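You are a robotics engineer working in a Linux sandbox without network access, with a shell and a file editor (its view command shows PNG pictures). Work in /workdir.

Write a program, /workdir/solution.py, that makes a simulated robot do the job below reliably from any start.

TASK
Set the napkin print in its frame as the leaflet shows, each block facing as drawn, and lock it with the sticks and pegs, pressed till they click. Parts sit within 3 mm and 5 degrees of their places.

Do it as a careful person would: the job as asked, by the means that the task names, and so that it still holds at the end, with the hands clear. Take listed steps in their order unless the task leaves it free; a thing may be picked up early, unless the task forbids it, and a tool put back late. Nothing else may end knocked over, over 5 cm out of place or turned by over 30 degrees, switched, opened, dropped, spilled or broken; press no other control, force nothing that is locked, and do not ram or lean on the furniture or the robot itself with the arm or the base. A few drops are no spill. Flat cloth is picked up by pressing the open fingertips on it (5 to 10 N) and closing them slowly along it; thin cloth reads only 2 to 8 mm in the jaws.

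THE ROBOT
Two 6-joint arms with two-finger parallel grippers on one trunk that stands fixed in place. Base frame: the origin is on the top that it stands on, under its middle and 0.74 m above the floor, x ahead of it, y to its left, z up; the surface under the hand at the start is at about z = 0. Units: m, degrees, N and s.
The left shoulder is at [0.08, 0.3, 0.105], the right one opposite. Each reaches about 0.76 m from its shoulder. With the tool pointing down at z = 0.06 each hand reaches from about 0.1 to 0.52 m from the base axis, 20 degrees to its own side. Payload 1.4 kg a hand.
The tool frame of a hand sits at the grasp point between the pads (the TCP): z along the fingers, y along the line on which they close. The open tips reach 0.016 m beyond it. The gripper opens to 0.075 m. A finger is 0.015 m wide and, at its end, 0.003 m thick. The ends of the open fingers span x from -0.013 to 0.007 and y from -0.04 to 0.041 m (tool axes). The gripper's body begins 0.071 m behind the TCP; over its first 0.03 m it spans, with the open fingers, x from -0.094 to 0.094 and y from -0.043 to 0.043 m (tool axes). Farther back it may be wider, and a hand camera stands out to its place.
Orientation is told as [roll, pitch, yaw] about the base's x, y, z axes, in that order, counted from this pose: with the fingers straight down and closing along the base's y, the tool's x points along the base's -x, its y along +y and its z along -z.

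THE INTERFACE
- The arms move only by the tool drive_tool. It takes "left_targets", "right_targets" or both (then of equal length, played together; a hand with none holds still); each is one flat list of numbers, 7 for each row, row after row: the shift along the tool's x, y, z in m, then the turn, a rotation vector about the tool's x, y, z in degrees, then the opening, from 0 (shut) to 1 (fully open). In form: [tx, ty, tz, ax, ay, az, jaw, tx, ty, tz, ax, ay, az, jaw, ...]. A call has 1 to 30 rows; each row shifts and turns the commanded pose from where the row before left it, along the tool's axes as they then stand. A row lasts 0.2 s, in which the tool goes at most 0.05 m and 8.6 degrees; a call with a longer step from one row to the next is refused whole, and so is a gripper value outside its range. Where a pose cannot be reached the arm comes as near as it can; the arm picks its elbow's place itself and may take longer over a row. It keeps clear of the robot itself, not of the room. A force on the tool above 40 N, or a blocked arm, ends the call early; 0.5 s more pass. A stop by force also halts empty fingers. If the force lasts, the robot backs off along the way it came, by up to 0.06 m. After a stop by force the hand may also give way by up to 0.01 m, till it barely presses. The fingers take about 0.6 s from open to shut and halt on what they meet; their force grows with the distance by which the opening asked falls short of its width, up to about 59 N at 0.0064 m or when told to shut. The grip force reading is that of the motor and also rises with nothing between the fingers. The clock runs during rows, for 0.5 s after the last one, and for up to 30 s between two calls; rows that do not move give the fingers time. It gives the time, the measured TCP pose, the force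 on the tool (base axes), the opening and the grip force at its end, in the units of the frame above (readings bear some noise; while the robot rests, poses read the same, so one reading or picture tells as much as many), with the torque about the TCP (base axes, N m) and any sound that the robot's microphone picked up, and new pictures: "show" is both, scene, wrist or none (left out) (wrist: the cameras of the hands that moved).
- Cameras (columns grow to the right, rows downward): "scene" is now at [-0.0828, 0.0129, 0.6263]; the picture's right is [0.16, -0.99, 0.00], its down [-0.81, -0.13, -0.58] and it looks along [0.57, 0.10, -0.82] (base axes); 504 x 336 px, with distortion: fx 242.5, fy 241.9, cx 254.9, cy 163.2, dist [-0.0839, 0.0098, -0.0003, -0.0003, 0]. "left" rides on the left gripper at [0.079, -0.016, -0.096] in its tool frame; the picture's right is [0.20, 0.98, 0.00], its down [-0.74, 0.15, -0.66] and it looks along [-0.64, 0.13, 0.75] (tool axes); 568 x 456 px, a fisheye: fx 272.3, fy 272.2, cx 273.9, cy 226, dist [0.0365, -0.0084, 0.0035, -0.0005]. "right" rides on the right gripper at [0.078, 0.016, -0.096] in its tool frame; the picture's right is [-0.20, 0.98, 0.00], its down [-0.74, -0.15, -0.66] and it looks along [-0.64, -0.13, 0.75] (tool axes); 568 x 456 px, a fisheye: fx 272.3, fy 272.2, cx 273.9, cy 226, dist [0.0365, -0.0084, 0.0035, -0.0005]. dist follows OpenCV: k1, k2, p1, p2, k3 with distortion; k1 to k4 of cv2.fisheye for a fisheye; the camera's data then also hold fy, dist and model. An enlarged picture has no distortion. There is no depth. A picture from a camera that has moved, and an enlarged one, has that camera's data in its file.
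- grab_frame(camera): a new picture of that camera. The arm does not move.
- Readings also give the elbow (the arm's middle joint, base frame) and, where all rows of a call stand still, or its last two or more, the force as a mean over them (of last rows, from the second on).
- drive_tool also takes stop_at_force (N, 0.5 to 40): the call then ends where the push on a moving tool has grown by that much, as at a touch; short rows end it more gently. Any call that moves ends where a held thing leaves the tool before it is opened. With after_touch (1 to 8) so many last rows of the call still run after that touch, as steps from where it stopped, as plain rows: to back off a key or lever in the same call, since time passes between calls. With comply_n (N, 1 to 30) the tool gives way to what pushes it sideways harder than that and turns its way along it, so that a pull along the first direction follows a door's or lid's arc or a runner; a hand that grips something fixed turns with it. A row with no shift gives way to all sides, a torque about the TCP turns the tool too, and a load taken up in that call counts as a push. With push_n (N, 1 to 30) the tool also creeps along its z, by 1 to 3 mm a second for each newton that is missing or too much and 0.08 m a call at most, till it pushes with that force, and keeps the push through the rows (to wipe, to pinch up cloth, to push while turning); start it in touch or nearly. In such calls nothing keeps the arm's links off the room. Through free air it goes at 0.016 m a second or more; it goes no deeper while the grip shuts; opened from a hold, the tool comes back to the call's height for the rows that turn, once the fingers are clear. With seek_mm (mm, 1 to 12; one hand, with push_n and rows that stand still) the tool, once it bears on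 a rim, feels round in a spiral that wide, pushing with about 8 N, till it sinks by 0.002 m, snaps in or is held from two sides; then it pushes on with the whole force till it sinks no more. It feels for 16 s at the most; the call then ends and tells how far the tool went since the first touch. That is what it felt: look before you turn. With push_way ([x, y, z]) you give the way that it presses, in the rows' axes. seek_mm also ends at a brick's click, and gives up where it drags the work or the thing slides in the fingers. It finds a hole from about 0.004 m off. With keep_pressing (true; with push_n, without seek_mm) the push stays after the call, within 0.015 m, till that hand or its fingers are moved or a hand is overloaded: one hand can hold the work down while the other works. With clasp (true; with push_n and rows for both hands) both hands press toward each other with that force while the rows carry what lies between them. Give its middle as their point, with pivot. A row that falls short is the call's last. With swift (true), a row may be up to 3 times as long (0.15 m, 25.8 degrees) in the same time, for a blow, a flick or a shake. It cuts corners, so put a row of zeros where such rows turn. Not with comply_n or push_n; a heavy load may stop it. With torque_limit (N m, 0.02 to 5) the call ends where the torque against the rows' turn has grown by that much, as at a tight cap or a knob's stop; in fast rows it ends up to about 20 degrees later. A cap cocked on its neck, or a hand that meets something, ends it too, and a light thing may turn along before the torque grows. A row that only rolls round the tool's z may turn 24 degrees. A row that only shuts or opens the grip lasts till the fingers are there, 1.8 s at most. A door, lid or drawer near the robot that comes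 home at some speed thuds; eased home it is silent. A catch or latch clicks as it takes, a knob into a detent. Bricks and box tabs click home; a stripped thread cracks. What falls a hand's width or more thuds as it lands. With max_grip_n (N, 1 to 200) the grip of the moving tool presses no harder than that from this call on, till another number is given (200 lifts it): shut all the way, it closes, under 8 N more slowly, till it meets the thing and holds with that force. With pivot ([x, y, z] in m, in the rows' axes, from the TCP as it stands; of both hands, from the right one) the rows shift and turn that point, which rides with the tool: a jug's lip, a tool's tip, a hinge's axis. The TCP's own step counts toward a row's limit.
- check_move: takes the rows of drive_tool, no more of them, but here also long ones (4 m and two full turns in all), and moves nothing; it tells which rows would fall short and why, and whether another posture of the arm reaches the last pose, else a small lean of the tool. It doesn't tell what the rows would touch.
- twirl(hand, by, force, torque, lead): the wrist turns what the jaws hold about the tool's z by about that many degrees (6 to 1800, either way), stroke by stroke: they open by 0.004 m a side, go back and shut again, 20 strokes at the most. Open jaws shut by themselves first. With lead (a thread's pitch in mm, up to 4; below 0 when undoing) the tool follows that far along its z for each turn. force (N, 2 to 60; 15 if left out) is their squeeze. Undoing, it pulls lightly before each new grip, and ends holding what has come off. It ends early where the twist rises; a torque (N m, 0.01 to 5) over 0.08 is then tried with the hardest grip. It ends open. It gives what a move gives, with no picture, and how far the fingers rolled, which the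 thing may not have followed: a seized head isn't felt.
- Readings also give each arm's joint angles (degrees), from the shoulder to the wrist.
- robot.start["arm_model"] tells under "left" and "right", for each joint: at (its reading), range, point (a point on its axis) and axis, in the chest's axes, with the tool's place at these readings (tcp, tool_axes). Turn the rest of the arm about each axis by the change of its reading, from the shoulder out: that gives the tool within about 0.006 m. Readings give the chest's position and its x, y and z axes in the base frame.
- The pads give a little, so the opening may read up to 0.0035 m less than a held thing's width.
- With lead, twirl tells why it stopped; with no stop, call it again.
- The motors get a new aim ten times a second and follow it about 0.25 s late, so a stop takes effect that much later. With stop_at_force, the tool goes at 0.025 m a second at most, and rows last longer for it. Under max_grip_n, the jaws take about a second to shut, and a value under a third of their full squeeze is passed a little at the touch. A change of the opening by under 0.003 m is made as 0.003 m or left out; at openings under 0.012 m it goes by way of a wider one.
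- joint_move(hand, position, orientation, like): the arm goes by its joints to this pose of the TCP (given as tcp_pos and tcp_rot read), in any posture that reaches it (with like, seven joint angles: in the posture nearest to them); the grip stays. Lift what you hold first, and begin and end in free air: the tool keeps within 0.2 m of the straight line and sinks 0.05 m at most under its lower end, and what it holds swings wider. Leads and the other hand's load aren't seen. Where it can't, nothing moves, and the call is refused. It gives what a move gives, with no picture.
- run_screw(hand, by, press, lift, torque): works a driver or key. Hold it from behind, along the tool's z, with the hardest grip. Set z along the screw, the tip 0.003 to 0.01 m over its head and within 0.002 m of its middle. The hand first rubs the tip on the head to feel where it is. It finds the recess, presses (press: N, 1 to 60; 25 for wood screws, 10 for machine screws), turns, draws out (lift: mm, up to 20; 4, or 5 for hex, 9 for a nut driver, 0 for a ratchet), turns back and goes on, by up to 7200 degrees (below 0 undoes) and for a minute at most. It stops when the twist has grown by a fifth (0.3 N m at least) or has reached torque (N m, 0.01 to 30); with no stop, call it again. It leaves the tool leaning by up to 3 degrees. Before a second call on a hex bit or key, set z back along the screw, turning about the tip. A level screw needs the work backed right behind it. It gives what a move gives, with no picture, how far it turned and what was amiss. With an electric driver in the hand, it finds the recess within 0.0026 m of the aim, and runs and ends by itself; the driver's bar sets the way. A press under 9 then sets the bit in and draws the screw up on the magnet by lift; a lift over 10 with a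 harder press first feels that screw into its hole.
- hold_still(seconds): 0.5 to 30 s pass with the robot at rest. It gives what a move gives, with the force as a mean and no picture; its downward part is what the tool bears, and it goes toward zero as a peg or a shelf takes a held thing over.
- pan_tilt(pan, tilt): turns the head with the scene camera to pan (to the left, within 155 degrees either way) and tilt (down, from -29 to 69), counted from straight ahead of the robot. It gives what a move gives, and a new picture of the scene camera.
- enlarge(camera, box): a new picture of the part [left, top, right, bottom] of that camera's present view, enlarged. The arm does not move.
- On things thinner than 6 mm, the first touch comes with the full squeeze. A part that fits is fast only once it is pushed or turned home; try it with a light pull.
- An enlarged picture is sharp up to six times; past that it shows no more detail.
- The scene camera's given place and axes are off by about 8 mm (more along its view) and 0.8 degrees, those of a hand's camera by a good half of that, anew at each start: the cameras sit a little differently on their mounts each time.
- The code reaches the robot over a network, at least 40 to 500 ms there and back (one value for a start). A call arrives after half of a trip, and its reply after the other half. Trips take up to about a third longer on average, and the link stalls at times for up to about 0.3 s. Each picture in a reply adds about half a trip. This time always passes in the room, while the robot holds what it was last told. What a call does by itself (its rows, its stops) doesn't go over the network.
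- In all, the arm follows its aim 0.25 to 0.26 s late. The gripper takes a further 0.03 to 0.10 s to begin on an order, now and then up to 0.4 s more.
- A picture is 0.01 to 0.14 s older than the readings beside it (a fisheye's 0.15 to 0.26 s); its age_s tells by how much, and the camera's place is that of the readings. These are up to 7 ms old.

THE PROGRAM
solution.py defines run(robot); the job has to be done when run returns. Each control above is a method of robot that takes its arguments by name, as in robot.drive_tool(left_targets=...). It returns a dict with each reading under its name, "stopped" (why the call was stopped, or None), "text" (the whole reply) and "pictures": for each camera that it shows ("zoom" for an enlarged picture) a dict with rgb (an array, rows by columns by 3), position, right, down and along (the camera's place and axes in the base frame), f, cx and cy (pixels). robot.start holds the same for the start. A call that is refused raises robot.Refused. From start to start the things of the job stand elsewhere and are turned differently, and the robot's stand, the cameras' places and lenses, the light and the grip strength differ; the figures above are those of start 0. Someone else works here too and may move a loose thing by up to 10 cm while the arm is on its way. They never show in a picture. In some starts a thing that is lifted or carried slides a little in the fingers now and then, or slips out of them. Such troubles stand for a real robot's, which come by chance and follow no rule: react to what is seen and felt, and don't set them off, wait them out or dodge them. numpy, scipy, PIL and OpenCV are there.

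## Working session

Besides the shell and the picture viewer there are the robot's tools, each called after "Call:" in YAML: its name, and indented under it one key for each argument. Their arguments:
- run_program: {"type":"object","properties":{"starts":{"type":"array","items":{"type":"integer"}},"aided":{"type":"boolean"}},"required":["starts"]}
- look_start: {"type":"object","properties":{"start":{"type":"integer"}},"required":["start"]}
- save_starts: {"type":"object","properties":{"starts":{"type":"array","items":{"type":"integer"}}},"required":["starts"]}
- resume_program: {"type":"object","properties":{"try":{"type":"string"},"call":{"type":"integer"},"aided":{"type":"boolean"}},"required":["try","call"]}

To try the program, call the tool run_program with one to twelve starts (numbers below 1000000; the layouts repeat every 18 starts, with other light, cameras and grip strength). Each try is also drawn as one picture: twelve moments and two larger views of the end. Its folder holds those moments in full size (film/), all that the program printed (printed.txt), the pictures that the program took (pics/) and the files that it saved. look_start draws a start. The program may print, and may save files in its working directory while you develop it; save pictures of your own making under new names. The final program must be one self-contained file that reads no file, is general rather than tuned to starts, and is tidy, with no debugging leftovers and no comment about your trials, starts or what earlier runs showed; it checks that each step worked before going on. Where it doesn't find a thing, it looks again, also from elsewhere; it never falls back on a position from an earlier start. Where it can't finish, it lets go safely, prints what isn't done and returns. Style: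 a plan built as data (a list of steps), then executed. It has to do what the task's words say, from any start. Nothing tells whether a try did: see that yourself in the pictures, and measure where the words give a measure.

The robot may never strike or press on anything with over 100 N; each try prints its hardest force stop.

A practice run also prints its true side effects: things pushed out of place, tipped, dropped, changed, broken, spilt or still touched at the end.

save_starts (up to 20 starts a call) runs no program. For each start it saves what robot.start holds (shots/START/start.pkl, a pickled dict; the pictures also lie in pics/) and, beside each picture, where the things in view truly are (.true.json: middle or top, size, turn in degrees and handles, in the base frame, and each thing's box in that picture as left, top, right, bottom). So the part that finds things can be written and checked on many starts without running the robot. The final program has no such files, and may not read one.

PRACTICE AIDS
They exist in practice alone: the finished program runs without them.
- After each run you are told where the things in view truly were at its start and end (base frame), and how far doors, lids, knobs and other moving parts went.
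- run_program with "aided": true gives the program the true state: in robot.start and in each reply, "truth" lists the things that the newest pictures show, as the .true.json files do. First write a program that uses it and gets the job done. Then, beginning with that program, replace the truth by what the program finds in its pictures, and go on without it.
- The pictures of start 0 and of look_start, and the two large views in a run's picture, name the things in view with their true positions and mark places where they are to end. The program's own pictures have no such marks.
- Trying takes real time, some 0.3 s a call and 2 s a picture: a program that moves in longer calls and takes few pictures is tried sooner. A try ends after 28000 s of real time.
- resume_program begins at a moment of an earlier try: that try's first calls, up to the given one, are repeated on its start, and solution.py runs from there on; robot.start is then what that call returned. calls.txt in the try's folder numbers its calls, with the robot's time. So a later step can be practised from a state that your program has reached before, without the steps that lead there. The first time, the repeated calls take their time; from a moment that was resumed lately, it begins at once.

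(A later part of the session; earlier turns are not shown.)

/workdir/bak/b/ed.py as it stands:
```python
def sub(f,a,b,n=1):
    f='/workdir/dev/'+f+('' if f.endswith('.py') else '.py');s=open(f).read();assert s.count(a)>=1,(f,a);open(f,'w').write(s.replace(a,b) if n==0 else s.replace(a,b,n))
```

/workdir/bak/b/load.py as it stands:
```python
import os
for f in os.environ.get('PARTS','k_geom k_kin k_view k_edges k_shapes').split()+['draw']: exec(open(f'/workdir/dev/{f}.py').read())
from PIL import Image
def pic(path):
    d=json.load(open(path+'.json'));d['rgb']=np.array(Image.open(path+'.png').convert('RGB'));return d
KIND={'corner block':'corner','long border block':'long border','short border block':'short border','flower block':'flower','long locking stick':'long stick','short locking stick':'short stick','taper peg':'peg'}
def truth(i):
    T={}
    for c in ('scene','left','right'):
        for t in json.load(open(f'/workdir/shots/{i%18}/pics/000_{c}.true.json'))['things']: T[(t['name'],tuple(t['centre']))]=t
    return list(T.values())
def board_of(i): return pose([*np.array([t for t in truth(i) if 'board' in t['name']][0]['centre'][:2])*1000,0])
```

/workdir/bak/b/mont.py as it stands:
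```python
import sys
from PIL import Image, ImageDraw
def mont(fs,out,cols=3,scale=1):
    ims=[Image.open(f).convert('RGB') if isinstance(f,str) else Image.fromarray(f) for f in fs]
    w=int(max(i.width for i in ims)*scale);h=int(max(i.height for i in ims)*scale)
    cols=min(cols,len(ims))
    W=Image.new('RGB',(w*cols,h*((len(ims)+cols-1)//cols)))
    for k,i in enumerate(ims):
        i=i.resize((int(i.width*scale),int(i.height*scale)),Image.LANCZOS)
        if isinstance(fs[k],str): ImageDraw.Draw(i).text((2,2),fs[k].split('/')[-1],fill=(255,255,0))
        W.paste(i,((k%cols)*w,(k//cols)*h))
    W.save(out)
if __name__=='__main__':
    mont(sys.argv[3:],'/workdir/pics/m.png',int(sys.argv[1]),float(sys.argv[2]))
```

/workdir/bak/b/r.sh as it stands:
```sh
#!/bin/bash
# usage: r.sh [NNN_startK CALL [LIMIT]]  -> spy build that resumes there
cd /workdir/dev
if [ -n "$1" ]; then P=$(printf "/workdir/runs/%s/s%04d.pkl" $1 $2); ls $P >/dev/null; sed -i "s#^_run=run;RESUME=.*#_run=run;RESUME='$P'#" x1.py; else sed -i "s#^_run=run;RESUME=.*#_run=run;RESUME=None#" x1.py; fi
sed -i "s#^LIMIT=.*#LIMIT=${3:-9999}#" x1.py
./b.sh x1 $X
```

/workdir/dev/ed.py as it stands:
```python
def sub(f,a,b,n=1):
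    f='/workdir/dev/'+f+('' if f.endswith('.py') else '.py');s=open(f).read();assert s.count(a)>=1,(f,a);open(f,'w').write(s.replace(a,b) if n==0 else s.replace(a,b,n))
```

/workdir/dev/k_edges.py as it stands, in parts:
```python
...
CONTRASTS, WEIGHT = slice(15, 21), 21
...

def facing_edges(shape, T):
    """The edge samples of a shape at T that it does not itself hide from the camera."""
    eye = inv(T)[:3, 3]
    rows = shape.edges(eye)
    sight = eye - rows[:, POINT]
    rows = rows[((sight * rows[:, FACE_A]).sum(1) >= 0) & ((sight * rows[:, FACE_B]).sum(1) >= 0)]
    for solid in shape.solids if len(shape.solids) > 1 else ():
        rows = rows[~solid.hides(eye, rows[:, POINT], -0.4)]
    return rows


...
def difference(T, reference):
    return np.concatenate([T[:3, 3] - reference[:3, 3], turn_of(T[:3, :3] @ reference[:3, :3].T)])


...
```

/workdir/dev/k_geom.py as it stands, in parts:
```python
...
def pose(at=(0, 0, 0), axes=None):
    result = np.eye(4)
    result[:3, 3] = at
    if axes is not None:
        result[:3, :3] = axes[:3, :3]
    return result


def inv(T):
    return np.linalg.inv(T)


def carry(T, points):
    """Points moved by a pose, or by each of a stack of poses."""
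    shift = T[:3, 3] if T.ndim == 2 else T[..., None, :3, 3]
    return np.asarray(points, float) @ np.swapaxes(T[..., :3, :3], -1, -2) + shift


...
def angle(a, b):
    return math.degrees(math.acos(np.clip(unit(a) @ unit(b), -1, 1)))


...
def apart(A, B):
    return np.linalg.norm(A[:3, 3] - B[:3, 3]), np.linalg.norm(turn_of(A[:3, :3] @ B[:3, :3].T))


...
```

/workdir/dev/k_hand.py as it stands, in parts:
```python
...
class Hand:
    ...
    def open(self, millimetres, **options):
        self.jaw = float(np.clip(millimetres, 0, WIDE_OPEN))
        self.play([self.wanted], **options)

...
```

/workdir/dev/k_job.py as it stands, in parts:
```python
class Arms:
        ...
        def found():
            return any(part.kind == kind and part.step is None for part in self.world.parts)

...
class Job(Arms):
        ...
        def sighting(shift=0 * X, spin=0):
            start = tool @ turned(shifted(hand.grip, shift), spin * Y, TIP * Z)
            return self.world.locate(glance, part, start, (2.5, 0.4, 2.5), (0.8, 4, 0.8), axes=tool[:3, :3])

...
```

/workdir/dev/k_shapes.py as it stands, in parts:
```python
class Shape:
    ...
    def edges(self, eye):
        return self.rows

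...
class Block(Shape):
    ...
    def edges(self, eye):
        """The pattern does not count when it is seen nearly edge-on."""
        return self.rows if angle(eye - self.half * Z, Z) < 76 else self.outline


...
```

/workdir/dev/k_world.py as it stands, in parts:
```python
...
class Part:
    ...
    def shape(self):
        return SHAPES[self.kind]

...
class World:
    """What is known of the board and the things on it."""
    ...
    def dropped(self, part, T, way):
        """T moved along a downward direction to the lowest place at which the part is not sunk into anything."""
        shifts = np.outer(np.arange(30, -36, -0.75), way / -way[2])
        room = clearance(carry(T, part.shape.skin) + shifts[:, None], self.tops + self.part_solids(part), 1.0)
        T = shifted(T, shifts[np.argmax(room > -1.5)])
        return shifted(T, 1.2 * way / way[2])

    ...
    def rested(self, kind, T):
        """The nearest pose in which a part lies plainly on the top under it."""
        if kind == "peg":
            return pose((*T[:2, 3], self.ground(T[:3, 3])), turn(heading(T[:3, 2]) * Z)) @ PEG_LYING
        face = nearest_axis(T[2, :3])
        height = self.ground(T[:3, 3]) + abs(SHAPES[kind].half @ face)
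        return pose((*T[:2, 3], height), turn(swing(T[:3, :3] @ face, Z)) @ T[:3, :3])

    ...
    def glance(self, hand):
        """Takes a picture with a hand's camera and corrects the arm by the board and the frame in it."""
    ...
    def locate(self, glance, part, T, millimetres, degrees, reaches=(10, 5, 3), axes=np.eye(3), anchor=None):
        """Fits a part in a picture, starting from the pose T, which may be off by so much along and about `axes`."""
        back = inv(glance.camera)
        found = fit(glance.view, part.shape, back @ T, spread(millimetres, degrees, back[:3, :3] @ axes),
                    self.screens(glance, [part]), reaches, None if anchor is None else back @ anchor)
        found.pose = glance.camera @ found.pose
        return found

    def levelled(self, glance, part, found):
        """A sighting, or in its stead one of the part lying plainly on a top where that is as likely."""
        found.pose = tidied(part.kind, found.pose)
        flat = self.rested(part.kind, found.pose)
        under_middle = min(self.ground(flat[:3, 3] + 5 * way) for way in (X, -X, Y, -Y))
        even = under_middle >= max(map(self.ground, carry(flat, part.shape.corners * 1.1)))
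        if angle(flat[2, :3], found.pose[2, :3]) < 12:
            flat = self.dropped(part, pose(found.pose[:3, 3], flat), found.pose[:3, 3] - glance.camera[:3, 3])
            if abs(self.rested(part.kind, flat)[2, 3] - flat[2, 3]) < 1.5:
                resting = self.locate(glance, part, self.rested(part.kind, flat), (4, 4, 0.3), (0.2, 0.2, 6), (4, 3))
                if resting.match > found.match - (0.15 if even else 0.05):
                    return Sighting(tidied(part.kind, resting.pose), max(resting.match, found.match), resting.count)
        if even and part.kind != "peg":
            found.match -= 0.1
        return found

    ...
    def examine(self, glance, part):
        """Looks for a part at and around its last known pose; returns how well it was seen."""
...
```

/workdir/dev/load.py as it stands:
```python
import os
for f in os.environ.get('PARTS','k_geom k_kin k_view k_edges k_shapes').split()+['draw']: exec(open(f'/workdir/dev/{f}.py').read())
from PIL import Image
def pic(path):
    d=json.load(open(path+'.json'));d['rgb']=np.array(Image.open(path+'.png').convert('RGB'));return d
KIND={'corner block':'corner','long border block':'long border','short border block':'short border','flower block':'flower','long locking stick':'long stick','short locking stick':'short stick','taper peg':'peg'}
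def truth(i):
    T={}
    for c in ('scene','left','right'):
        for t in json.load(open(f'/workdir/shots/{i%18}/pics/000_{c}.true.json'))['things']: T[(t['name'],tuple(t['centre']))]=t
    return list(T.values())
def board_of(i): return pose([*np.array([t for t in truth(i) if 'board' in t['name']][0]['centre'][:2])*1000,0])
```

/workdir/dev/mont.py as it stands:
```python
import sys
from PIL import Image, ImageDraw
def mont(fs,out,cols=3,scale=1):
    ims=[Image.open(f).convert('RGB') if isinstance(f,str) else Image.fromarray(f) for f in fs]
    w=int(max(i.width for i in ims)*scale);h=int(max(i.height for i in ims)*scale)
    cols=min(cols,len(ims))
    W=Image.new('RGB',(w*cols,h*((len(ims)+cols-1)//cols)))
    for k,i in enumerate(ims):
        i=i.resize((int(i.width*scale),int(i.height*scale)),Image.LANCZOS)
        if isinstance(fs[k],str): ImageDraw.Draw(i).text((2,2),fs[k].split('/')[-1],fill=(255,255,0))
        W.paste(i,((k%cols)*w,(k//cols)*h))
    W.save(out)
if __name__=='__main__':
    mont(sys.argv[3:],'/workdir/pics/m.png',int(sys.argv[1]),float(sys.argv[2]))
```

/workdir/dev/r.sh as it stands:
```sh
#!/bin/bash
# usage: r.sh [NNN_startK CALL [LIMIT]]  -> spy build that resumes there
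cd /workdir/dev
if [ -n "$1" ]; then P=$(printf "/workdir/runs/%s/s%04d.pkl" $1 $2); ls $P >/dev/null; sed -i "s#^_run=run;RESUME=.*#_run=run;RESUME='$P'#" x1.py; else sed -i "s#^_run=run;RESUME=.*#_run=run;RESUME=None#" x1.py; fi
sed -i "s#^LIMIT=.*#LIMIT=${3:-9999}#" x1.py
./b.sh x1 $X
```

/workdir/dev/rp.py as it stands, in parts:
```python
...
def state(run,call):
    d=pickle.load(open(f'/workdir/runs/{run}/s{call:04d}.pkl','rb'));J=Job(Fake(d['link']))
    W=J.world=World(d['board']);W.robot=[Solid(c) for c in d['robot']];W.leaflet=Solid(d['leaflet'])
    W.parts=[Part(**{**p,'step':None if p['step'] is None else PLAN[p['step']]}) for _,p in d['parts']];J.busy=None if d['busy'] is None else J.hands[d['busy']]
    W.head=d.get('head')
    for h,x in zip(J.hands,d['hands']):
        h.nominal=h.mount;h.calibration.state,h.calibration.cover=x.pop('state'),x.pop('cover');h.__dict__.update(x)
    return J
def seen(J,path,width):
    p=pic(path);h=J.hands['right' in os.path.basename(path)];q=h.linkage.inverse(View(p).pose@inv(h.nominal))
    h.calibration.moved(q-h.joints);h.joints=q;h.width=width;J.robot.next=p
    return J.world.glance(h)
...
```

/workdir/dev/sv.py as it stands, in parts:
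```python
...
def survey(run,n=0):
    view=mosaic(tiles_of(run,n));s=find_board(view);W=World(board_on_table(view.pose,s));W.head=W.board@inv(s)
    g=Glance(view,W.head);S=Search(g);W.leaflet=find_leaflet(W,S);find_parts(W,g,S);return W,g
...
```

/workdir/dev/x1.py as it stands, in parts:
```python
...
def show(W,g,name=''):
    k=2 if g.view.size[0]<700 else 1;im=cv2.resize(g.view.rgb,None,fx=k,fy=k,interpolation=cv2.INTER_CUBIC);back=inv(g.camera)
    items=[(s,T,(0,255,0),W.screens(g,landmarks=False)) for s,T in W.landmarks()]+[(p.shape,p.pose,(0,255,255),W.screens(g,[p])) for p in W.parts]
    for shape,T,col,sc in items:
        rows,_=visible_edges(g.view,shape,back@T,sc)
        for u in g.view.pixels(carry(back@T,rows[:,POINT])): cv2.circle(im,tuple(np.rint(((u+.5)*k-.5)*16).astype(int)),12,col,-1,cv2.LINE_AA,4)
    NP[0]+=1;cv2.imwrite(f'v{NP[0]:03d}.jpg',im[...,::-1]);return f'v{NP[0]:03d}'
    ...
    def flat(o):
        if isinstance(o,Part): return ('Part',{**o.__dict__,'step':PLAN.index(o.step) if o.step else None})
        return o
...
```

```bash
cd /workdir; cat > /tmp/e.py <<'EOF'
from ed import sub
sub('k_world','''            flat = self.dropped(part, pose(found.pose[:3, 3], flat), found.pose[:3, 3] - glance.camera[:3, 3])
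            if abs(self.rested(part.kind, flat)[2, 3] - flat[2, 3]) < 1.5:
                resting = self.locate(glance, part, self.rested(part.kind, flat), (4, 4, 0.3), (0.2, 0.2, 6), (4, 3))
''','''            sunk = self.dropped(part, pose(found.pose[:3, 3], flat), found.pose[:3, 3] - glance.camera[:3, 3])
            if abs(self.rested(part.kind, sunk)[2, 3] - sunk[2, 3]) < 1.5:
                starts = [self.rested(part.kind, sunk)] + [flat] * bool(apart(flat, sunk)[0] > 3)
                resting = max((self.locate(glance, part, T, (4, 4, 0.3), (0.2, 0.2, 6), (4, 3)) for T in starts), key=by_match)
''')
sub('k_edges','''def facing_edges(''','''def by_match(sighting):
    return sighting.match


def facing_edges(''')
import re
for f in ('k_world','k_find','k_job'):
    p=f'/workdir/dev/{f}.py';s=open(p).read();s=re.sub(r'key=lambda (\w+): \1\.match',r'key=by_match',s);open(p,'w').write(s)
EOF
PYTHONPATH=/workdir/dev python /tmp/e.py; grep -n "by_match" dev/k_*.py | wc -l; ls runs/036_start218/pics | sed -n '95,125p' | tr '\n' ' '; grep -n "grab_frame" runs/036_start218/calls.txt | sed -n '72,86p' | cut -c1-100
```

```text
8
167_left.json 167_left.png 174_left.json 174_left.png 185_left.json 185_left.png 189_left.json 189_left.png 193_left.json 193_left.png 201_right.json 201_right.png 203_right.json 203_right.png 209_right.json 209_right.png 218_right.json 218_right.png 224_right.json 224_right.png 228_right.json 228_right.png 234_right.json 234_right.png 242_right.json 242_right.png 247_right.json 247_right.png 251_right.json 251_right.png 257_right.json 370:370 664.0 s grab_frame
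373:373 669.6 s grab_frame
380:380 684.5 s grab_frame
391:391 704.0 s grab_frame
395:395 714.5 s grab_frame
400:400 718.1 s grab_frame
404:404 725.8 s grab_frame
411:411 742.1 s grab_frame
418:418 756.5 s grab_frame
422:422 761.3 s grab_frame
426:426 765.6 s grab_frame
434:434 779.3 s grab_frame
442:442 796.7 s grab_frame
446:446 804.3 s grab_frame
451:451 807.7 s grab_frame
```

```bash
cd /workdir; ls runs/036_start218/pics | grep png | awk -F_ '$1>=484 && $1<=520' | tr '\n' ' '; cat > /tmp/t.py <<'EOF'
exec(open('/workdir/dev/rp.py').read())
import glob
for call in (484,494,499,508):
    J=state('036_start218',call)
    fs=sorted(f for f in glob.glob('/workdir/runs/036_start218/pics/*left.png') if int(os.path.basename(f).split('_')[0])>call)
    g=seen(J,fs[0][:-4],34)
    p=[p for p in J.world.parts if p.kind=='long stick'][0]
    T=p.pose;m=J.world.examine(g,p);print(call,fs[0][-14:],g.match,m,p.pose[:3,3],difference(p.pose,T))
EOF
python /tmp/t.py
```

```text
486_right.png 491_right.png 496_right.png 500_right.png 507_right.png 513_right.png 518_right.png 484 s/540_left.png 0.7542594325841585 0.7055503937858314 [491.1  47.4  15.6] [ 1.2 -0.  10.7 -6.7  1.   1.4]
494 s/540_left.png 0.7330210073405513 0.7611586355185733 [489.   47.1   5. ] [ -1.3  -0.3 -10.3   1.8  10.3 178.7]
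499 s/540_left.png 0.7624400669571307 0.7491266035766686 [491.6  47.6   5. ] [ 1.4 -0.2  0.   0.   0.   1.3]
508 s/540_left.png 0.7648073724020319 0.6923488590774466 [491.5  47.4  15.2] [-0.2 -2.2 10.2 -6.4  0.5 -0.2]
```

```bash
cd /workdir; python dev/mont.py 2 0.8 runs/036_start218/v074.jpg runs/036_start218/v075.jpg
```

```text
(no output)
```

View /workdir/pics/m.png

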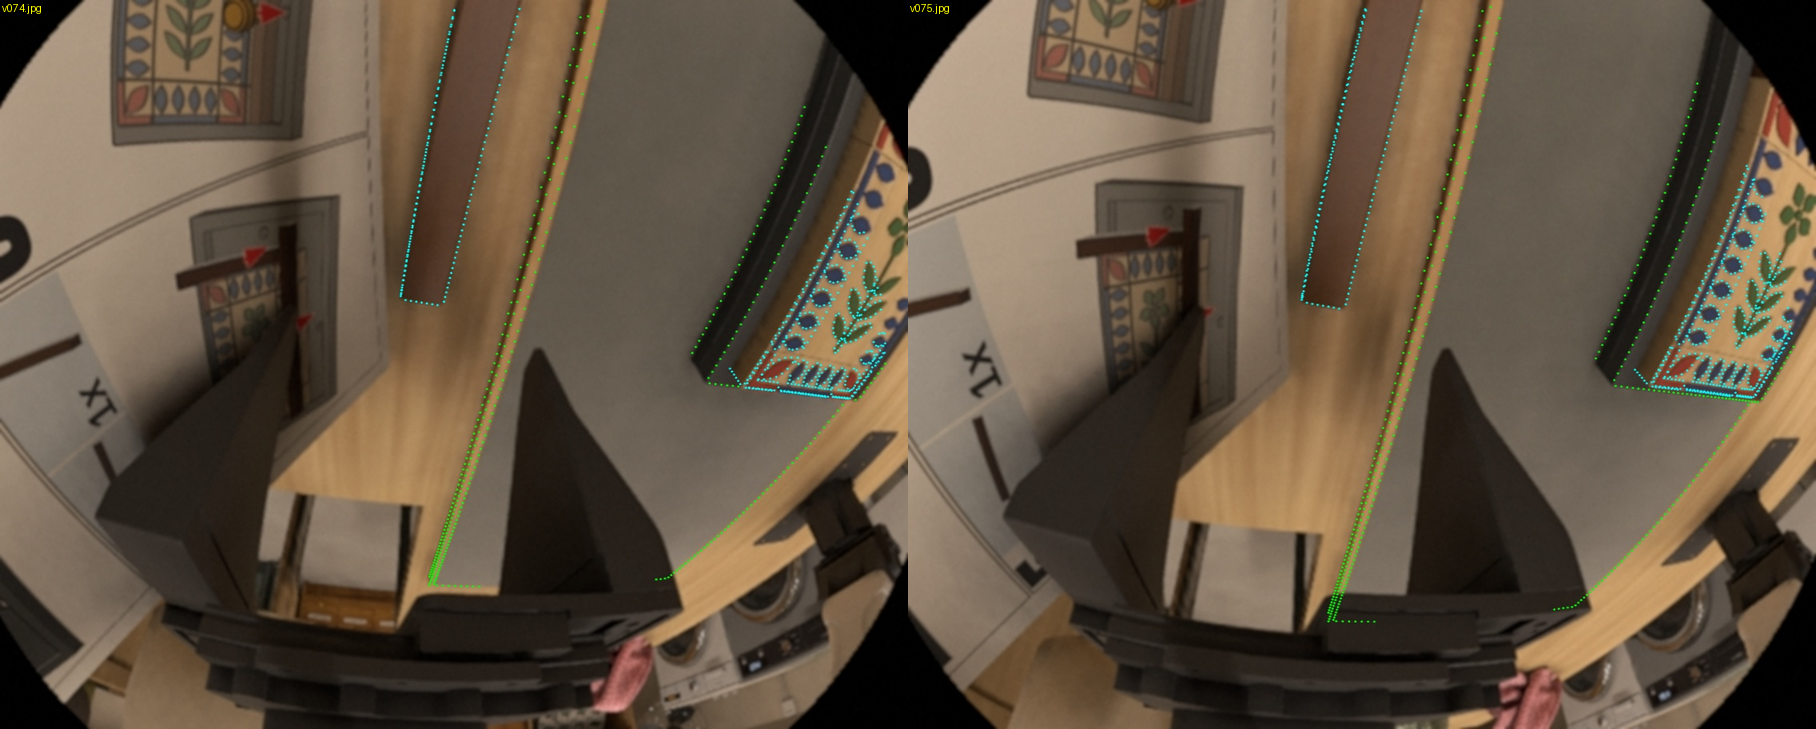

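```bash
cd /workdir; cat > /tmp/t.py <<'EOF'
exec(open('/workdir/dev/rp.py').read())
import glob
J=state('036_start218',484)
g=seen(J,'/workdir/runs/036_start218/pics/540_left',34)
W=J.world
p=[p for p in J.world.parts if p.kind=='long stick'][0]
f0=W.levelled
def lv(g,p,f):
    a=(f.match,f.pose[:3,3].copy(),angle(f.pose[:3,0],Z));r=f0(g,p,f);print('  lev',np.round(a[0],2),a[1],round(a[2]),'->',round(r.match,2),r.count,r.pose[:3,3],round(angle(r.pose[:3,0],Z)),r.pose[2,:3]);return r
W.levelled=lv
print(p.pose)
for re in ((4,3),(8,4,3),(12,8,4,3)):
    s=W.locate(g,p,p.pose,(4,4,.3),(.2,.2,6),re);print(re,s.match,s.count,s.pose[:3,3])
T=p.pose;m=J.world.examine(g,p);print(g.match,m,p.pose[:3,3],difference(p.pose,T))
EOF
python /tmp/t.py
```

```text
[[  0.1   0.    1.  490. ]
 [  1.    0.   -0.1  47.4]
 [ -0.    1.   -0.    4.9]
 [  0.    0.    0.    1. ]]
(4, 3) 0.6359268857304794 151 [489.6  47.9   4.9]
(8, 4, 3) 0.6360630732791632 151 [489.6  47.9   4.9]
(12, 8, 4, 3) 0.6362248425272155 151 [489.6  47.9   4.9]
  lev 0.65 [489.7  47.4   4.7] 89 -> 0.65 151 [489.6  47.8   5. ] 90 [0. 1. 0.]
  lev 0.81 [491.1  47.4  15.6] 97 -> 0.71 148 [491.1  47.4  15.6] 97 [-0.1  1.  -0. ]
  lev 0.77 [490.9  47.4  13.3] 85 -> 0.67 148 [490.9  47.4  13.3] 85 [ 0.1  1.  -0. ]
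  lev 0.77 [490.9  47.4  13.3] 85 -> 0.67 148 [490.9  47.4  13.3] 85 [ 0.1  1.  -0. ]
  lev 0.66 [489.8  39.4  11.8] 93 -> 0.66 140 [489.   39.2   5. ] 90 [0. 1. 0.]
  lev 0.63 [492.2  60.4  16.1] 98 -> 0.63 168 [491.9  62.3   5. ] 90 [ 0.  1. -0.]
  lev 0.63 [492.2  64.8  16. ] 97 -> 0.63 173 [492.1  67.    5. ] 90 [ 0.  1. -0.]
0.7542594325841585 0.7055503937858314 [491.1  47.4  15.6] [ 1.2 -0.  10.7 -6.7  1.   1.4]
```

```bash
cd /workdir; cat > /tmp/e.py <<'EOF'
from ed import sub
sub('k_world','''            sunk = self.dropped(part, pose(found.pose[:3, 3], flat), found.pose[:3, 3] - glance.camera[:3, 3])
            if abs(self.rested(part.kind, sunk)[2, 3] - sunk[2, 3]) < 1.5:
                starts = [self.rested(part.kind, sunk)] + [flat] * bool(apart(flat, sunk)[0] > 3)
                resting = max((self.locate(glance, part, T, (4, 4, 0.3), (0.2, 0.2, 6), (4, 3)) for T in starts), key=by_match)
                if resting.match > found.match - (0.15 if even else 0.05):
''','''            flat = self.dropped(part, pose(found.pose[:3, 3], flat), found.pose[:3, 3] - glance.camera[:3, 3])
            if abs(self.rested(part.kind, flat)[2, 3] - flat[2, 3]) < 1.5:
                resting = self.locate(glance, part, self.rested(part.kind, flat), (4, 4, 0.3), (0.2, 0.2, 6), (4, 3))
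                if resting.match > found.match - 0.05 - unpropped:
''')
sub('k_world','''        even = under_middle >= max(map(self.ground, carry(flat, part.shape.corners * 1.1)))
''','''        even = under_middle >= max(map(self.ground, carry(flat, part.shape.corners * 1.1)))
        unpropped = even * (0.2 if "stick" in part.kind else 0.1)
''')
sub('k_world','''        if even and part.kind != "peg":
            found.match -= 0.1
''','''        if part.kind != "peg":
            found.match -= unpropped
''')
EOF
PYTHONPATH=/workdir/dev python /tmp/e.py; python /tmp/t.py | tail -8; cat dev/sv.py
```

```text
  lev 0.65 [489.7  47.4   4.7] 89 -> 0.65 151 [489.6  47.8   5. ] 90 [0. 1. 0.]
  lev 0.81 [491.1  47.4  15.6] 97 -> 0.81 150 [491.   47.7   5. ] 90 [ 0.  1. -0.]
  lev 0.77 [490.9  47.4  13.3] 85 -> 0.77 150 [491.   47.7   5. ] 90 [-0.  1.  0.]
  lev 0.77 [490.9  47.4  13.3] 85 -> 0.77 150 [491.   47.7   5. ] 90 [-0.  1.  0.]
  lev 0.66 [489.8  39.4  11.8] 93 -> 0.66 140 [489.   39.2   5. ] 90 [0. 1. 0.]
  lev 0.63 [492.2  60.4  16.1] 98 -> 0.63 168 [491.9  62.3   5. ] 90 [ 0.  1. -0.]
  lev 0.63 [492.2  64.8  16. ] 97 -> 0.63 173 [492.1  67.    5. ] 90 [ 0.  1. -0.]
0.7542594325841585 0.8055503937858314 [491.   47.7   5. ] [ 1.1  0.3  0.1  0.  -0.   1.4]
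"""offline survey of the first overview of runs; python sv.py run..."""
import sys,time
exec(open('/workdir/dev/rp.py').read())
def tiles_of(run,n=0):
    p=f'/workdir/runs/{run}/survey.pkl'
    if os.path.exists(p): return pickle.load(open(p,'rb'))['tiles']
    fs=sorted(glob.glob(f'/workdir/runs/{run}/pics/*.png'));i=[k for k,f in enumerate(fs) if 'scene' in f and '000_' not in f][n];out=[]
    for f in fs[i+1:]:
        if 'zoom' not in f: break
        out.append(pic(f[:-4]))
    return out
def survey(run,n=0):
    view=mosaic(tiles_of(run,n));s=find_board(view);W=World(board_on_table(view.pose,s));W.head=W.board@inv(s)
    g=Glance(view,W.head);S=Search(g);W.leaflet=find_leaflet(W,S);find_parts(W,g,S);return W,g
if len(sys.argv)>1:
  for run in sys.argv[1:]:
    t=time.time();i=int(run.split('start')[1]);W,g=survey(run);B=board_of(i)@inv(W.board);B=board_of(i)@inv(W.board);out=[]
    for p in W.parts:
        at=carry(B,p.pose[:3,3]);c=[(np.array(x['centre'])*1000-at) for x in truth(i) if KIND.get(x['name'])==p.kind]
        e=min(c,key=np.linalg.norm) if c else np.full(3,99)
        if 'stick' in p.kind or np.linalg.norm(e)>4: out.append(f"{p.kind} {e} up {p.pose[2,:3].round(2).tolist()} m {W.locate(g,p,p.pose,1,1,(3,)).match:.2f}")
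    print(run,i%18,dict(W.missing()),out,round(time.time()-t),flush=True)
```

```bash
cd /workdir; (timeout 500 python dev/sv.py 012_start127 012_start130 012_start132 012_start133 012_start136 025_start181 > /tmp/a.txt 2>&1 &) ; timeout 500 python dev/sv.py 036_start220 036_start223 029_start208 036_start219 012_start141 036_start218 | cut -c1-330; sleep 5; cut -c1-330 /tmp/a.txt; dev/r.sh "" "" 1100
```

```text
036_start220 4 {'long border': 1, 'short stick': 1} ['long stick [-0.5  0.3  0.1] up [-0.0, -0.0, 1.0] m 0.93', 'short border [ -71.4 -468.8    0.4] up [0.0, 0.0, -1.0] m 0.75', 'corner [ 3.3 -1.1  3.2] up [0.01, 0.01, 1.0] m 0.64', 'corner [ 0.1 -2.6  4.2] up [0.0, 1.0, -0.0] m 0.66'] 41
036_start223 7 {} ['long stick [-0.4  0.2  0. ] up [-0.0, -0.0, 1.0] m 0.92', 'short stick [-0.8  1.3 -0.1] up [0.12, -0.1, 0.99] m 0.79', 'long border [-8.1 16.4  0.3] up [-0.0, -0.0, -1.0] m 0.59', 'long border [ 17.3 -12.3   0.2] up [0.0, 1.0, 0.0] m 0.49'] 35
029_start208 10 {'long border': 1} ['long stick [-0.3  0.3  0.1] up [0.0, -0.0, 1.0] m 0.91', 'short stick [ 0.4  1.8 -0.5] up [0.12, -0.17, 0.98] m 0.93', 'short border [ -77.8 -380.4    0.2] up [0.0, 0.0, 1.0] m 0.83'] 35
036_start219 3 {} ['long stick [-0.4  0.5  0.1] up [-0.0, -0.0, 1.0] m 0.93', 'short stick [0.3 1.2 0. ] up [0.0, 1.0, -0.0] m 0.90', 'long border [4.2 4.1 0.2] up [-0.0, -1.0, 0.0] m 0.63', 'corner [ 7.6  1.8 -1.9] up [0.04, 0.06, 1.0] m 0.60'] 35
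012_start141 15 {'long border': 1} ['long stick [-0.3  0.1  0. ] up [-0.0, -0.0, 1.0] m 0.87', 'short stick [0.3 0.7 0. ] up [-0.0, 1.0, -0.0] m 0.76'] 44
036_start218 2 {} ['long stick [-0.9  0.6  0.1] up [-0.0, 1.0, -0.0] m 0.81', 'short stick [0. 1. 0.] up [0.0, 0.0, 1.0] m 0.82', 'flower [2.5 7.4 0.4] up [0.0, -0.0, -1.0] m 0.70', 'corner [-0.3  2.4  3.4] up [-1.0, 0.0, 0.0] m 0.57'] 44
012_start127 1 {} ['long stick [-0.7  0.5  0.1] up [0.0, -0.0, 1.0] m 0.89', 'short stick [-1.7  1.6  0.7] up [-0.14, 0.04, 0.99] m 0.90'] 44
012_start130 4 {} ['long stick [-0.3  0.4  0.1] up [-0.0, -0.0, 1.0] m 0.84', 'short stick [ 0.9  1.4 -0.7] up [-0.16, 0.12, 0.98] m 0.70', 'long border [4.2 0.7 0.2] up [0.0, 0.0, 1.0] m 0.56', 'corner [ 1.2 -2.1  3.3] up [1.0, 0.04, -0.02] m 0.66', 'corner [ 3.4 -1.   3.2] up [0.01, 0.01, 1.0] m 0.64'] 45
012_start132 6 {'long border': 1} ['long stick [-0.7  0.3 -0.5] up [0.02, -0.1, 0.99] m 0.85', 'short stick [-0.9  1.4  0.3] up [-0.15, -0.03, 0.99] m 0.93', 'short border [ -25.2 -560.3    0.2] up [0.0, 0.0, 1.0] m 0.76'] 46
012_start133 7 {'long border': 1} ['long stick [-0.7  0.1  0.1] up [-0.0, -0.0, 1.0] m 0.92', 'short stick [ 0.2  0.6 -1.3] up [-0.13, 0.07, 0.99] m 0.85', 'long border [ 2.8 -3.   0.3] up [0.0, 0.0, -1.0] m 0.79', 'short border [ 105.2 -331.     0.1] up [0.01, -0.01, 1.0] m 0.77'] 36
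012_start136 10 {'long border': 1} ['long stick [-0.3  0.2  0.1] up [0.0, -0.0, 1.0] m 0.93', 'short stick [ 5.  -0.8 -2.1] up [0.04, -0.17, 0.99] m 0.82', 'short border [ -67.4 -378.7    0.2] up [-0.0, 1.0, 0.0] m 0.54'] 39
```

```bash
cd /workdir; grep SURVEY runs/036_start220/log.txt | head -3;  grep SURVEY runs/029_start208/log.txt | head -3; cat /tmp/a.txt | tail -1 | cut -c1-300
```

```text
SURVEY 17 missing {'short stick': 1} placed 0 v001
SURVEY 344 missing {} placed 7 v045
SURVEY 403 missing {} placed 8 v052
SURVEY 13 missing {'short stick': 1} placed 0 v001
SURVEY 385 missing {} placed 8 v063
SURVEY 516 missing {} placed 10 v082
025_start181 1 {} ['long stick [-0.5  0.4  0.1] up [0.0, -0.0, 1.0] m 0.89', 'short stick [-1.3  1.3  0.4] up [-0.14, 0.03, 0.99] m 0.88', 'long border [-15.9   8.    0.2] up [0.0, 1.0, -0.0] m 0.58'] 38
```

```bash
cd /workdir; cat > /tmp/t.py <<'EOF'
import sys
runs=sys.argv[1:];sys.argv=sys.argv[:1]
exec(open('/workdir/dev/sv.py').read())
f0=World.size_up
def su(W,g,p,T):
    r=f0(W,g,p,T)
    if 'border' in p.kind and r.match>.5: print('   ',p.kind,round(r.match,2),r.count,round(r.evidence),r.pose[:3,3],r.pose[2,:3],round(angle(g.camera[:3,3]-r.pose[:3,3],r.pose[:3,2])))
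    return r
World.size_up=su
for run in runs:
    W,g=survey(run);i=int(run.split('start')[1]);B=board_of(i)@inv(W.board)
    for p in W.parts: print(p.kind,carry(B,p.pose[:3,3]),p.pose[2,:3])
    for x in truth(i):
        if 'border' in str(KIND.get(x['name'])): print(x['name'],x['centre'])
    show(W,g,'/workdir/pics/s.png',1)
EOF
python /tmp/t.py 036_start220
```

```text
    long border 0.94 120 65 [363.  265.1  20.6] [ 0.  0. -1.] 139
    long border 0.78 120 46 [345.5 423.8  22.3] [-0.  1. -0.] 101
    long border 0.78 120 46 [345.5 423.8  22.3] [-0.  1. -0.] 101
    long border 0.92 120 63 [363.8 265.3  20.8] [0. 1. 0.] 129
    long border 0.79 120 47 [346.4 425.   21.6] [-0. -1. -0.] 101
    long border 0.79 120 47 [346.4 425.   21.6] [ 0.  1. -0.] 101
    long border 0.92 120 63 [363.8 265.4  20.8] [-0. -1.  0.] 129
    long border 0.74 120 41 [364.7 258.7  20.6] [ 0. -0. -1.] 139
    long border 0.68 120 34 [357.2 443.2  20.6] [ 0. -0. -1.] 134
    long border 0.68 120 33 [357.2 443.2  20.6] [ 0. -0. -1.] 134
    long border 0.63 120 27 [271.4 -69.9  20.6] [-0.  0. -1.] 149
    long border 0.53 120 15 [361.8 441.7  20.8] [-0. -1. -0.] 100
    long border 0.66 120 32 [367.6 251.3  20.8] [-0. -1. -0.] 129
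    long border 0.61 120 25 [358.8 443.   22.2] [-0.   1.  -0.2] 87
    long border 0.63 120 28 [272.5 -69.9  20.8] [ 0. -1. -0.] 120
    long border 0.62 120 26 [272.5 -69.9  20.8] [-0.  1. -0.] 120
    long border 0.56 110 17 [271.8 -50.3  20.8] [-0.  1. -0.] 121
    long border 0.61 112 24 [270.8 -50.4  20.6] [-0.  0. -1.] 149
    short border 0.91 111 57 [271.7 -46.   20.8] [-0.  1. -0.] 121
    short border 0.92 111 58 [270.7 -45.9  20.6] [-0.  0. -1.] 149
    short border 0.92 111 58 [270.7 -45.9  20.6] [-0.  0. -1.] 149
    short border 0.92 111 58 [270.7 -45.9  20.6] [-0.  0. -1.] 149
    short border 0.92 111 58 [364.9 -82.5  20.6] [-0. -0. -1.] 143
    short border 0.92 111 58 [364.9 -82.5  20.6] [-0. -0. -1.] 143
    short border 0.92 111 58 [364.9 -82.5  20.6] [-0. -0. -1.] 143
    short border 0.88 111 53 [365.  -82.3  20.8] [-0. -1.  0.] 93
    short border 0.8 111 44 [333.7 405.7  20.6] [-0.  0. -1.] 136
    short border 0.79 111 44 [333.7 405.8  20.6] [ 0. -0. -1.] 136
    short border 0.79 111 44 [333.7 405.8  20.6] [ 0. -0. -1.] 136
    short border 0.75 111 39 [344.5 423.   20.6] [ 0.  0. -1.] 135
    short border 0.75 111 39 [344.5 423.   20.6] [ 0.  0. -1.] 135
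    short border 0.79 111 44 [333.7 405.8  20.6] [ 0. -0. -1.] 136
    short border 0.75 111 39 [344.5 423.   20.6] [ 0.  0. -1.] 135
    short border 0.76 111 40 [344.5 423.   20.6] [ 0.  0. -1.] 135
    short border 0.75 111 38 [359.6 447.   20.6] [ 0.  0. -1.] 134
    short border 0.75 111 39 [359.5 446.8  20.6] [ 0.  0. -1.] 134
    long border 0.94 120 65 [363.  265.1  20.6] [-0. -0. -1.] 139
    long border 0.73 120 39 [ 236.6 -109.    20.6] [-0. -0. -1.] 151
    long border 0.74 120 41 [364.7 258.7  20.6] [ 0. -0. -1.] 139
    long border 0.73 120 40 [365.4 256.1  20.6] [-0.  0. -1.] 139
    long border 0.69 120 35 [366.8 251.   20.6] [-0. -0. -1.] 139
    long border 0.65 120 31 [ 238.2 -132.7   20.6] [-0. -0. -1.] 150
    long border 0.59 120 23 [ 230.3 -109.4   20.6] [ 0. -0. -1.] 151
    long border 0.54 120 17 [ 220.5 -110.    20.6] [ 0. -0. -1.] 152
    long border 0.63 120 27 [358.5 281.7  20.6] [-0. -0. -1.] 139
    long border 0.63 120 27 [388.7 -85.2  20.6] [ 0.  0. -1.] 141
long stick [440.5  36.7  17.9] [-0. -0.  1.]
short border [267.8 -38.4  20.8] [-0. -0.  1.]
corner [245.7 463.7  20.8] [-0.  0.  1.]
short border [339.4 430.8  20.6] [ 0.  0. -1.]
peg [ 320.8 -167.7   17. ] [-1.   0.   0.2]
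peg [ 319.3 -219.4   17. ] [-1.   0.   0.2]
corner [171.7  89.1  11.8] [0. 0. 1.]
corner [174.9 334.6  11.8] [ 0.  1. -0.]
flower [ 234.7 -113.6   20.6] [ 0. -0.  1.]
long border [359.3 273.6  20.7] [-0. -0.  1.]
corner [415.5 240.5  20.6] [ 0. -0.  1.]
long border block [0.359, 0.273, 0.021]
long border block [0.342, 0.434, 0.021]
short border block [0.268, -0.038, 0.021]
short border block [0.362, -0.074, 0.021]
```

View /workdir/pics/s.png

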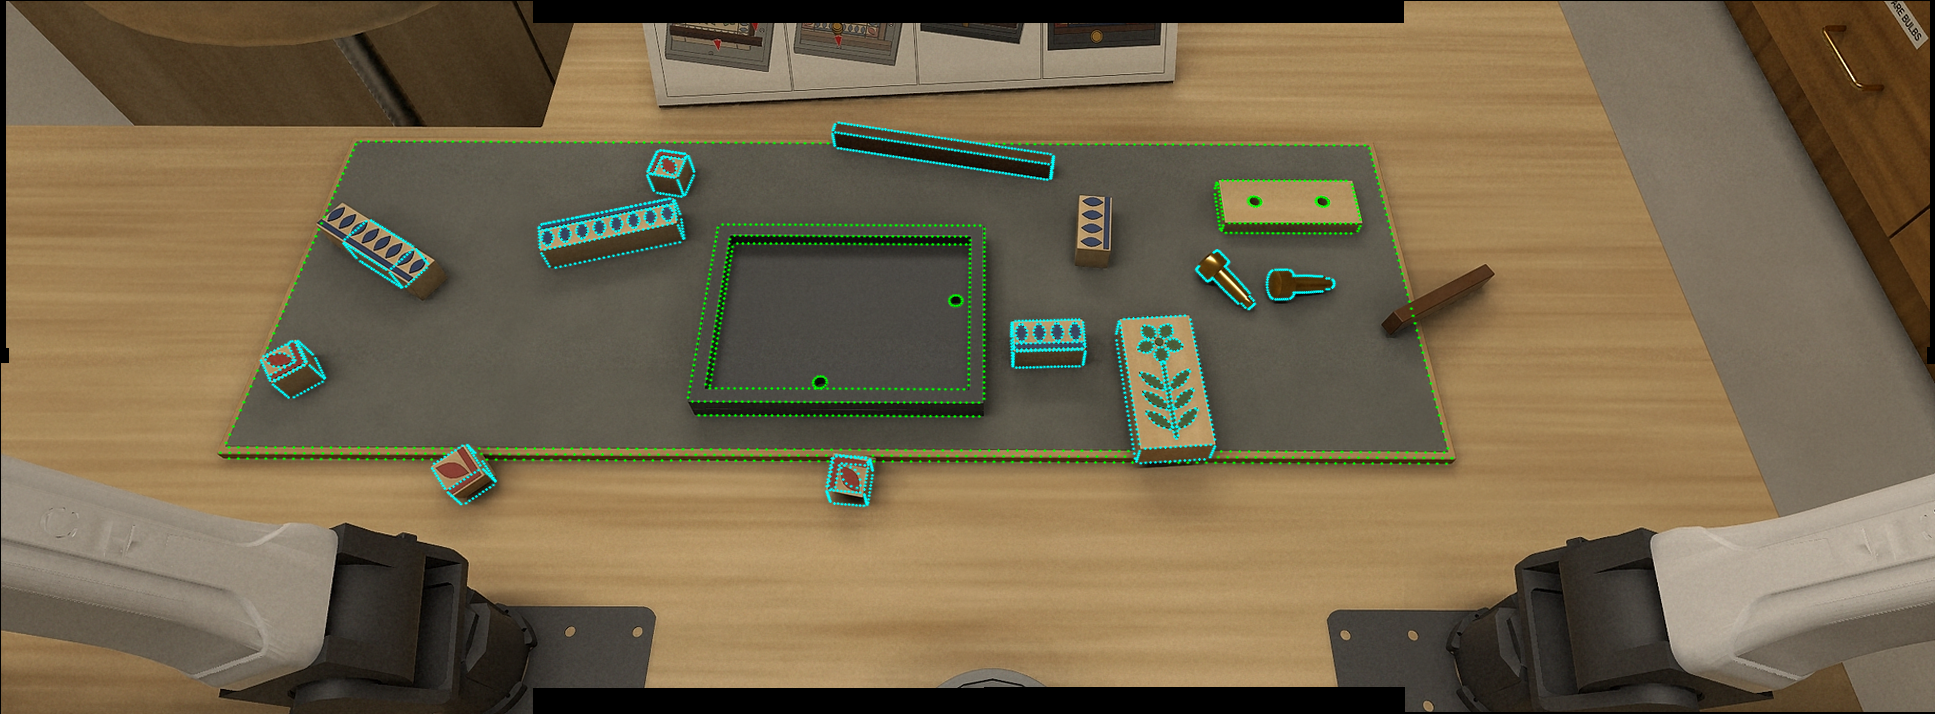

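```bash
cd /workdir; cat > /tmp/e.py <<'EOF'
from ed import sub
sub('k_find','shape.edges(500 * X)[:, CONTRASTS]','shape.edges(500 * (X + Z))[:, CONTRASTS]')
EOF
PYTHONPATH=/workdir/dev python /tmp/e.py; (timeout 550 python dev/sv.py 012_start127 012_start130 012_start132 012_start133 012_start136 025_start181 025_start182 012_start134 > /tmp/a.txt 2>&1 &) ; timeout 550 python dev/sv.py 036_start220 036_start223 029_start208 036_start219 012_start141 036_start218 025_start183 012_start138| cut -c1-330; sleep 15; cut -c1-330 /tmp/a.txt; dev/r.sh "" "" 1100
```

```text
036_start220 4 {'short stick': 1} ['long stick [-0.5  0.3  0.1] up [-0.0, -0.0, 1.0] m 0.93'] 31
036_start223 7 {} ['long stick [-0.4  0.2  0. ] up [-0.0, -0.0, 1.0] m 0.92', 'short stick [-0.8  1.3 -0.1] up [0.12, -0.1, 0.99] m 0.79'] 26
029_start208 10 {} ['long stick [-0.3  0.3  0.1] up [0.0, -0.0, 1.0] m 0.91', 'short stick [ 0.4  1.8 -0.5] up [0.12, -0.17, 0.98] m 0.93'] 26
036_start219 3 {} ['long stick [-0.4  0.5  0.1] up [-0.0, -0.0, 1.0] m 0.93', 'short stick [0.3 1.2 0. ] up [0.0, 1.0, -0.0] m 0.90'] 29
012_start141 15 {} ['long stick [-0.3  0.1  0. ] up [-0.0, -0.0, 1.0] m 0.87', 'short stick [0.3 0.7 0. ] up [-0.0, 1.0, -0.0] m 0.76'] 27
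036_start218 2 {} ['long stick [-0.9  0.6  0.1] up [-0.0, 1.0, -0.0] m 0.81', 'short stick [0. 1. 0.] up [0.0, 0.0, 1.0] m 0.82', 'corner [4.  2.1 3.4] up [0.0, -0.0, 1.0] m 0.74'] 32
025_start183 3 {} ['long stick [-0.4  0.5  0.1] up [-0.0, -0.0, 1.0] m 0.93', 'short stick [0.3 1.2 0. ] up [0.0, 1.0, -0.0] m 0.90'] 25
012_start138 12 {} ['long stick [-0.8  0.2  0.1] up [-0.0, 0.0, 1.0] m 0.85', 'short stick [0.7 0.8 0. ] up [-0.0, -0.0, 1.0] m 0.74'] 36
012_start127 1 {} ['long stick [-0.7  0.5  0.1] up [0.0, -0.0, 1.0] m 0.89', 'short stick [-1.7  1.6  0.7] up [-0.14, 0.04, 0.99] m 0.90'] 32
012_start130 4 {} ['long stick [-0.3  0.4  0.1] up [-0.0, -0.0, 1.0] m 0.84', 'short stick [ 0.9  1.4 -0.7] up [-0.16, 0.12, 0.98] m 0.70'] 32
012_start132 6 {'long border': 1} ['long stick [-0.7  0.3 -0.5] up [0.02, -0.1, 0.99] m 0.85', 'short stick [-0.9  1.4  0.3] up [-0.15, -0.03, 0.99] m 0.93'] 37
012_start133 7 {} ['long stick [-0.7  0.1  0.1] up [-0.0, -0.0, 1.0] m 0.92', 'short stick [ 0.2  0.6 -1.3] up [-0.13, 0.07, 0.99] m 0.85'] 25
012_start136 10 {} ['long stick [-0.3  0.2  0.1] up [0.0, -0.0, 1.0] m 0.93', 'short stick [ 5.  -0.8 -2.1] up [0.04, -0.17, 0.99] m 0.82'] 27
025_start181 1 {} ['long stick [-0.5  0.4  0.1] up [0.0, -0.0, 1.0] m 0.89', 'short stick [-1.3  1.3  0.4] up [-0.14, 0.03, 0.99] m 0.88'] 28
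025_start182 2 {} ['long stick [-1.3  0.6  0.1] up [-0.0, 1.0, -0.0] m 0.75', 'short stick [-0.1  1.2  0. ] up [0.0, 0.0, 1.0] m 0.85', 'corner [4.  2.  3.4] up [0.0, -0.0, 1.0] m 0.70'] 31
012_start134 8 {} ['long stick [-0.6 -0.2  0.1] up [0.0, -0.0, 1.0] m 0.92', 'short stick [0.4 0.9 0. ] up [0.0, 0.0, 1.0] m 0.96'] 31
```

```bash
cd /workdir; sed -i "s/if 'border' in p.kind and r.match>.5/if os.environ['K'] in p.kind and r.match>.3/; s/,round(angle(g.camera\[:3,3\]-r.pose\[:3,3\],r.pose\[:3,2\])))/,T[:3,3],T[2,:3])/; s/if 'border' in str/if os.environ['K'] in str/" /tmp/t.py; K='short stick' python /tmp/t.py 036_start220 | grep stick & K='long border' python /tmp/t.py 012_start132 | grep "long border"; wait
```

```text
    short stick 0.86 147 68 [437.2  -8.   18. ] [ 0. -0.  1.] [436.9  -7.5  18. ] [0. 0. 1.]
    short stick 0.59 147 28 [444.2  66.2  27.1] [-0.2 -0.1  1. ] [454.6  68.4  15. ] [-0.2  0.   1. ]
    short stick 0.87 147 68 [437.2  -8.   18. ] [ 0. -0.  1.] [439.5  -9.1  15. ] [-0.2  0.   1. ]
    short stick 0.84 147 65 [451.3  65.   18. ] [-0. -0.  1.] [451.9  65.7  18. ] [0. 0. 1.]
    short stick 0.6 147 29 [438.   -8.2  17.8] [ 0.   1.  -0.3] [440.4  -9.1  14. ] [0. 1. 0.]
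    short stick 0.75 147 51 [447.   43.2  18. ] [-0.  0.  1.] [449.5  42.6  15. ] [-0.2  0.   1. ]
    short stick 0.76 147 54 [445.   32.5  18. ] [-0. -0.  1.] [447.5  32.5  15. ] [-0.2  0.   1. ]
    short stick 0.74 147 50 [440.9  11.3  18. ] [-0.  0.  1.] [443.5  10.9  15. ] [-0.2  0.   1. ]
    short stick 0.79 147 57 [445.8  36.5  18. ] [ 0. -0.  1.] [445.9  37.   18. ] [0. 0. 1.]
    short stick 0.78 147 55 [447.1  43.5  18. ] [ 0. -0.  1.] [446.8  44.   18. ] [0. 0. 1.]
    short stick 0.77 147 55 [442.   17.1  18. ] [-0. -0.  1.] [441.9  17.8  18. ] [0. 0. 1.]
    short stick 0.59 147 29 [437.9  -8.1  17.8] [ 0.   1.  -0.3] [439.5  -8.3  15. ] [-0.2  1.   0. ]
long stick [440.5  36.7  17.9] [-0. -0.  1.]
short locking stick [0.308, -0.312, 0.016]
    long border 0.89 280 136 [359.1 263.5  20.6] [-0. -0.  1.] [358.8 263.7  20.6] [0. 0. 1.]
    long border 0.89 280 136 [359.1 263.5  20.6] [-0. -0.  1.] [358.8 263.7  20.6] [0. 0. 1.]
    long border 0.73 280 92 [359.  251.5  20.6] [ 0. -0.  1.] [358.9 252.2  20.6] [0. 0. 1.]
    long border 0.73 280 92 [359.  251.5  20.6] [ 0. -0.  1.] [358.9 252.2  20.6] [0. 0. 1.]
    long border 0.73 280 91 [359.3 275.5  20.6] [ 0. -0.  1.] [359.6 276.1  20.6] [0. 0. 1.]
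    long border 0.73 280 91 [359.3 275.5  20.6] [ 0. -0.  1.] [359.6 276.1  20.6] [0. 0. 1.]
    long border 0.63 280 64 [359.4 287.6  20.6] [ 0. -0.  1.] [359.5 287.6  20.6] [0. 0. 1.]
    long border 0.63 280 64 [359.4 287.6  20.6] [ 0. -0.  1.] [359.5 287.6  20.6] [0. 0. 1.]
    long border 0.62 280 63 [358.8 239.5  20.6] [ 0. -0.  1.] [358.  239.8  20.6] [0. 0. 1.]
    long border 0.62 280 63 [358.8 239.5  20.6] [ 0. -0.  1.] [358.  239.8  20.6] [0. 0. 1.]
    long border 0.51 280 32 [228.5 483.3  20.6] [-0.  0.  1.] [229.2 482.8  20.6] [0. 0. 1.]
    long border 0.51 280 32 [228.5 483.3  20.6] [-0.  0.  1.] [229.2 482.8  20.6] [0. 0. 1.]
    long border 0.56 280 43 [380.1 257.6  20.8] [-0.  1.  0.] [379.6 257.4  20.8] [0. 1. 0.]
    long border 0.51 280 30 [262.  470.   20.6] [-0.  0.  1.] [261.7 470.8  20.6] [0. 0. 1.]
    long border 0.56 280 43 [380.1 257.6  20.8] [-0.  1.  0.] [379.6 257.4  20.8] [0. 1. 0.]
    long border 0.56 280 43 [380.1 257.6  20.8] [-0.  1.  0.] [379.6 256.7  20.8] [0. 1. 0.]
    long border 0.59 280 54 [380.3 269.7  20.8] [-0.  1.  0.] [380.5 269.3  20.8] [0. 1. 0.]
    long border 0.5 280 27 [ 356.  -101.3   20.6] [0. 0. 1.] [ 355.7 -102.4   20.6] [0. 0. 1.]
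    long border 0.49 111 10 [258.6 469.9  20.6] [-0.  0. -1.] [258.6 469.   20.6] [ 0.  0. -1.]
    long border 0.48 111 9 [258.3 470.   20.6] [-0.  0. -1.] [257.9 469.4  20.6] [ 0.  0. -1.]
    long border 0.48 111 9 [258.3 470.   20.6] [-0.  0. -1.] [257.9 469.4  20.6] [ 0.  0. -1.]
    long border 0.48 111 9 [258.3 470.   20.6] [-0.  0. -1.] [257.9 469.4  20.6] [ 0.  0. -1.]
    long border 0.34 111 -7 [ 395.  -164.6   20.6] [ 0.  0. -1.] [ 396.8 -165.1   20.6] [ 0.  0. -1.]
    long border 0.38 120 -3 [124.5 308.8  11.6] [ 0. -0. -1.] [120.9 304.   20.6] [ 0.  0. -1.]
    long border 0.47 120 9 [126.9 304.9  11.6] [-0. -0. -1.] [123.3 298.7  20.6] [ 0.  0. -1.]
    long border 0.46 120 7 [227.7 481.9  20.6] [ 0. -0. -1.] [227.  480.6  20.6] [ 0.  0. -1.]
    long border 0.34 105 -6 [436.9 -31.8  19.2] [-0.  0. -1.] [435.8 -32.1  20.6] [ 0.  0. -1.]
    long border 0.47 120 8 [227.7 482.1  20.6] [ 0. -0. -1.] [227.7 481.6  20.6] [ 0.  0. -1.]
    long border 0.31 87 -8 [ 395.3 -219.1   38.8] [ 0.   0.1 -1. ] [ 409.6 -224.7   20.6] [ 0.  0. -1.]
    long border 0.47 120 8 [227.7 482.1  20.6] [ 0. -0. -1.] [227.7 481.6  20.6] [ 0.  0. -1.]
long border [354.7 265.7  20.6] [-0. -0.  1.]
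long border block [0.354, 0.265, 0.021]
long border block [0.222, 0.483, 0.021]
```

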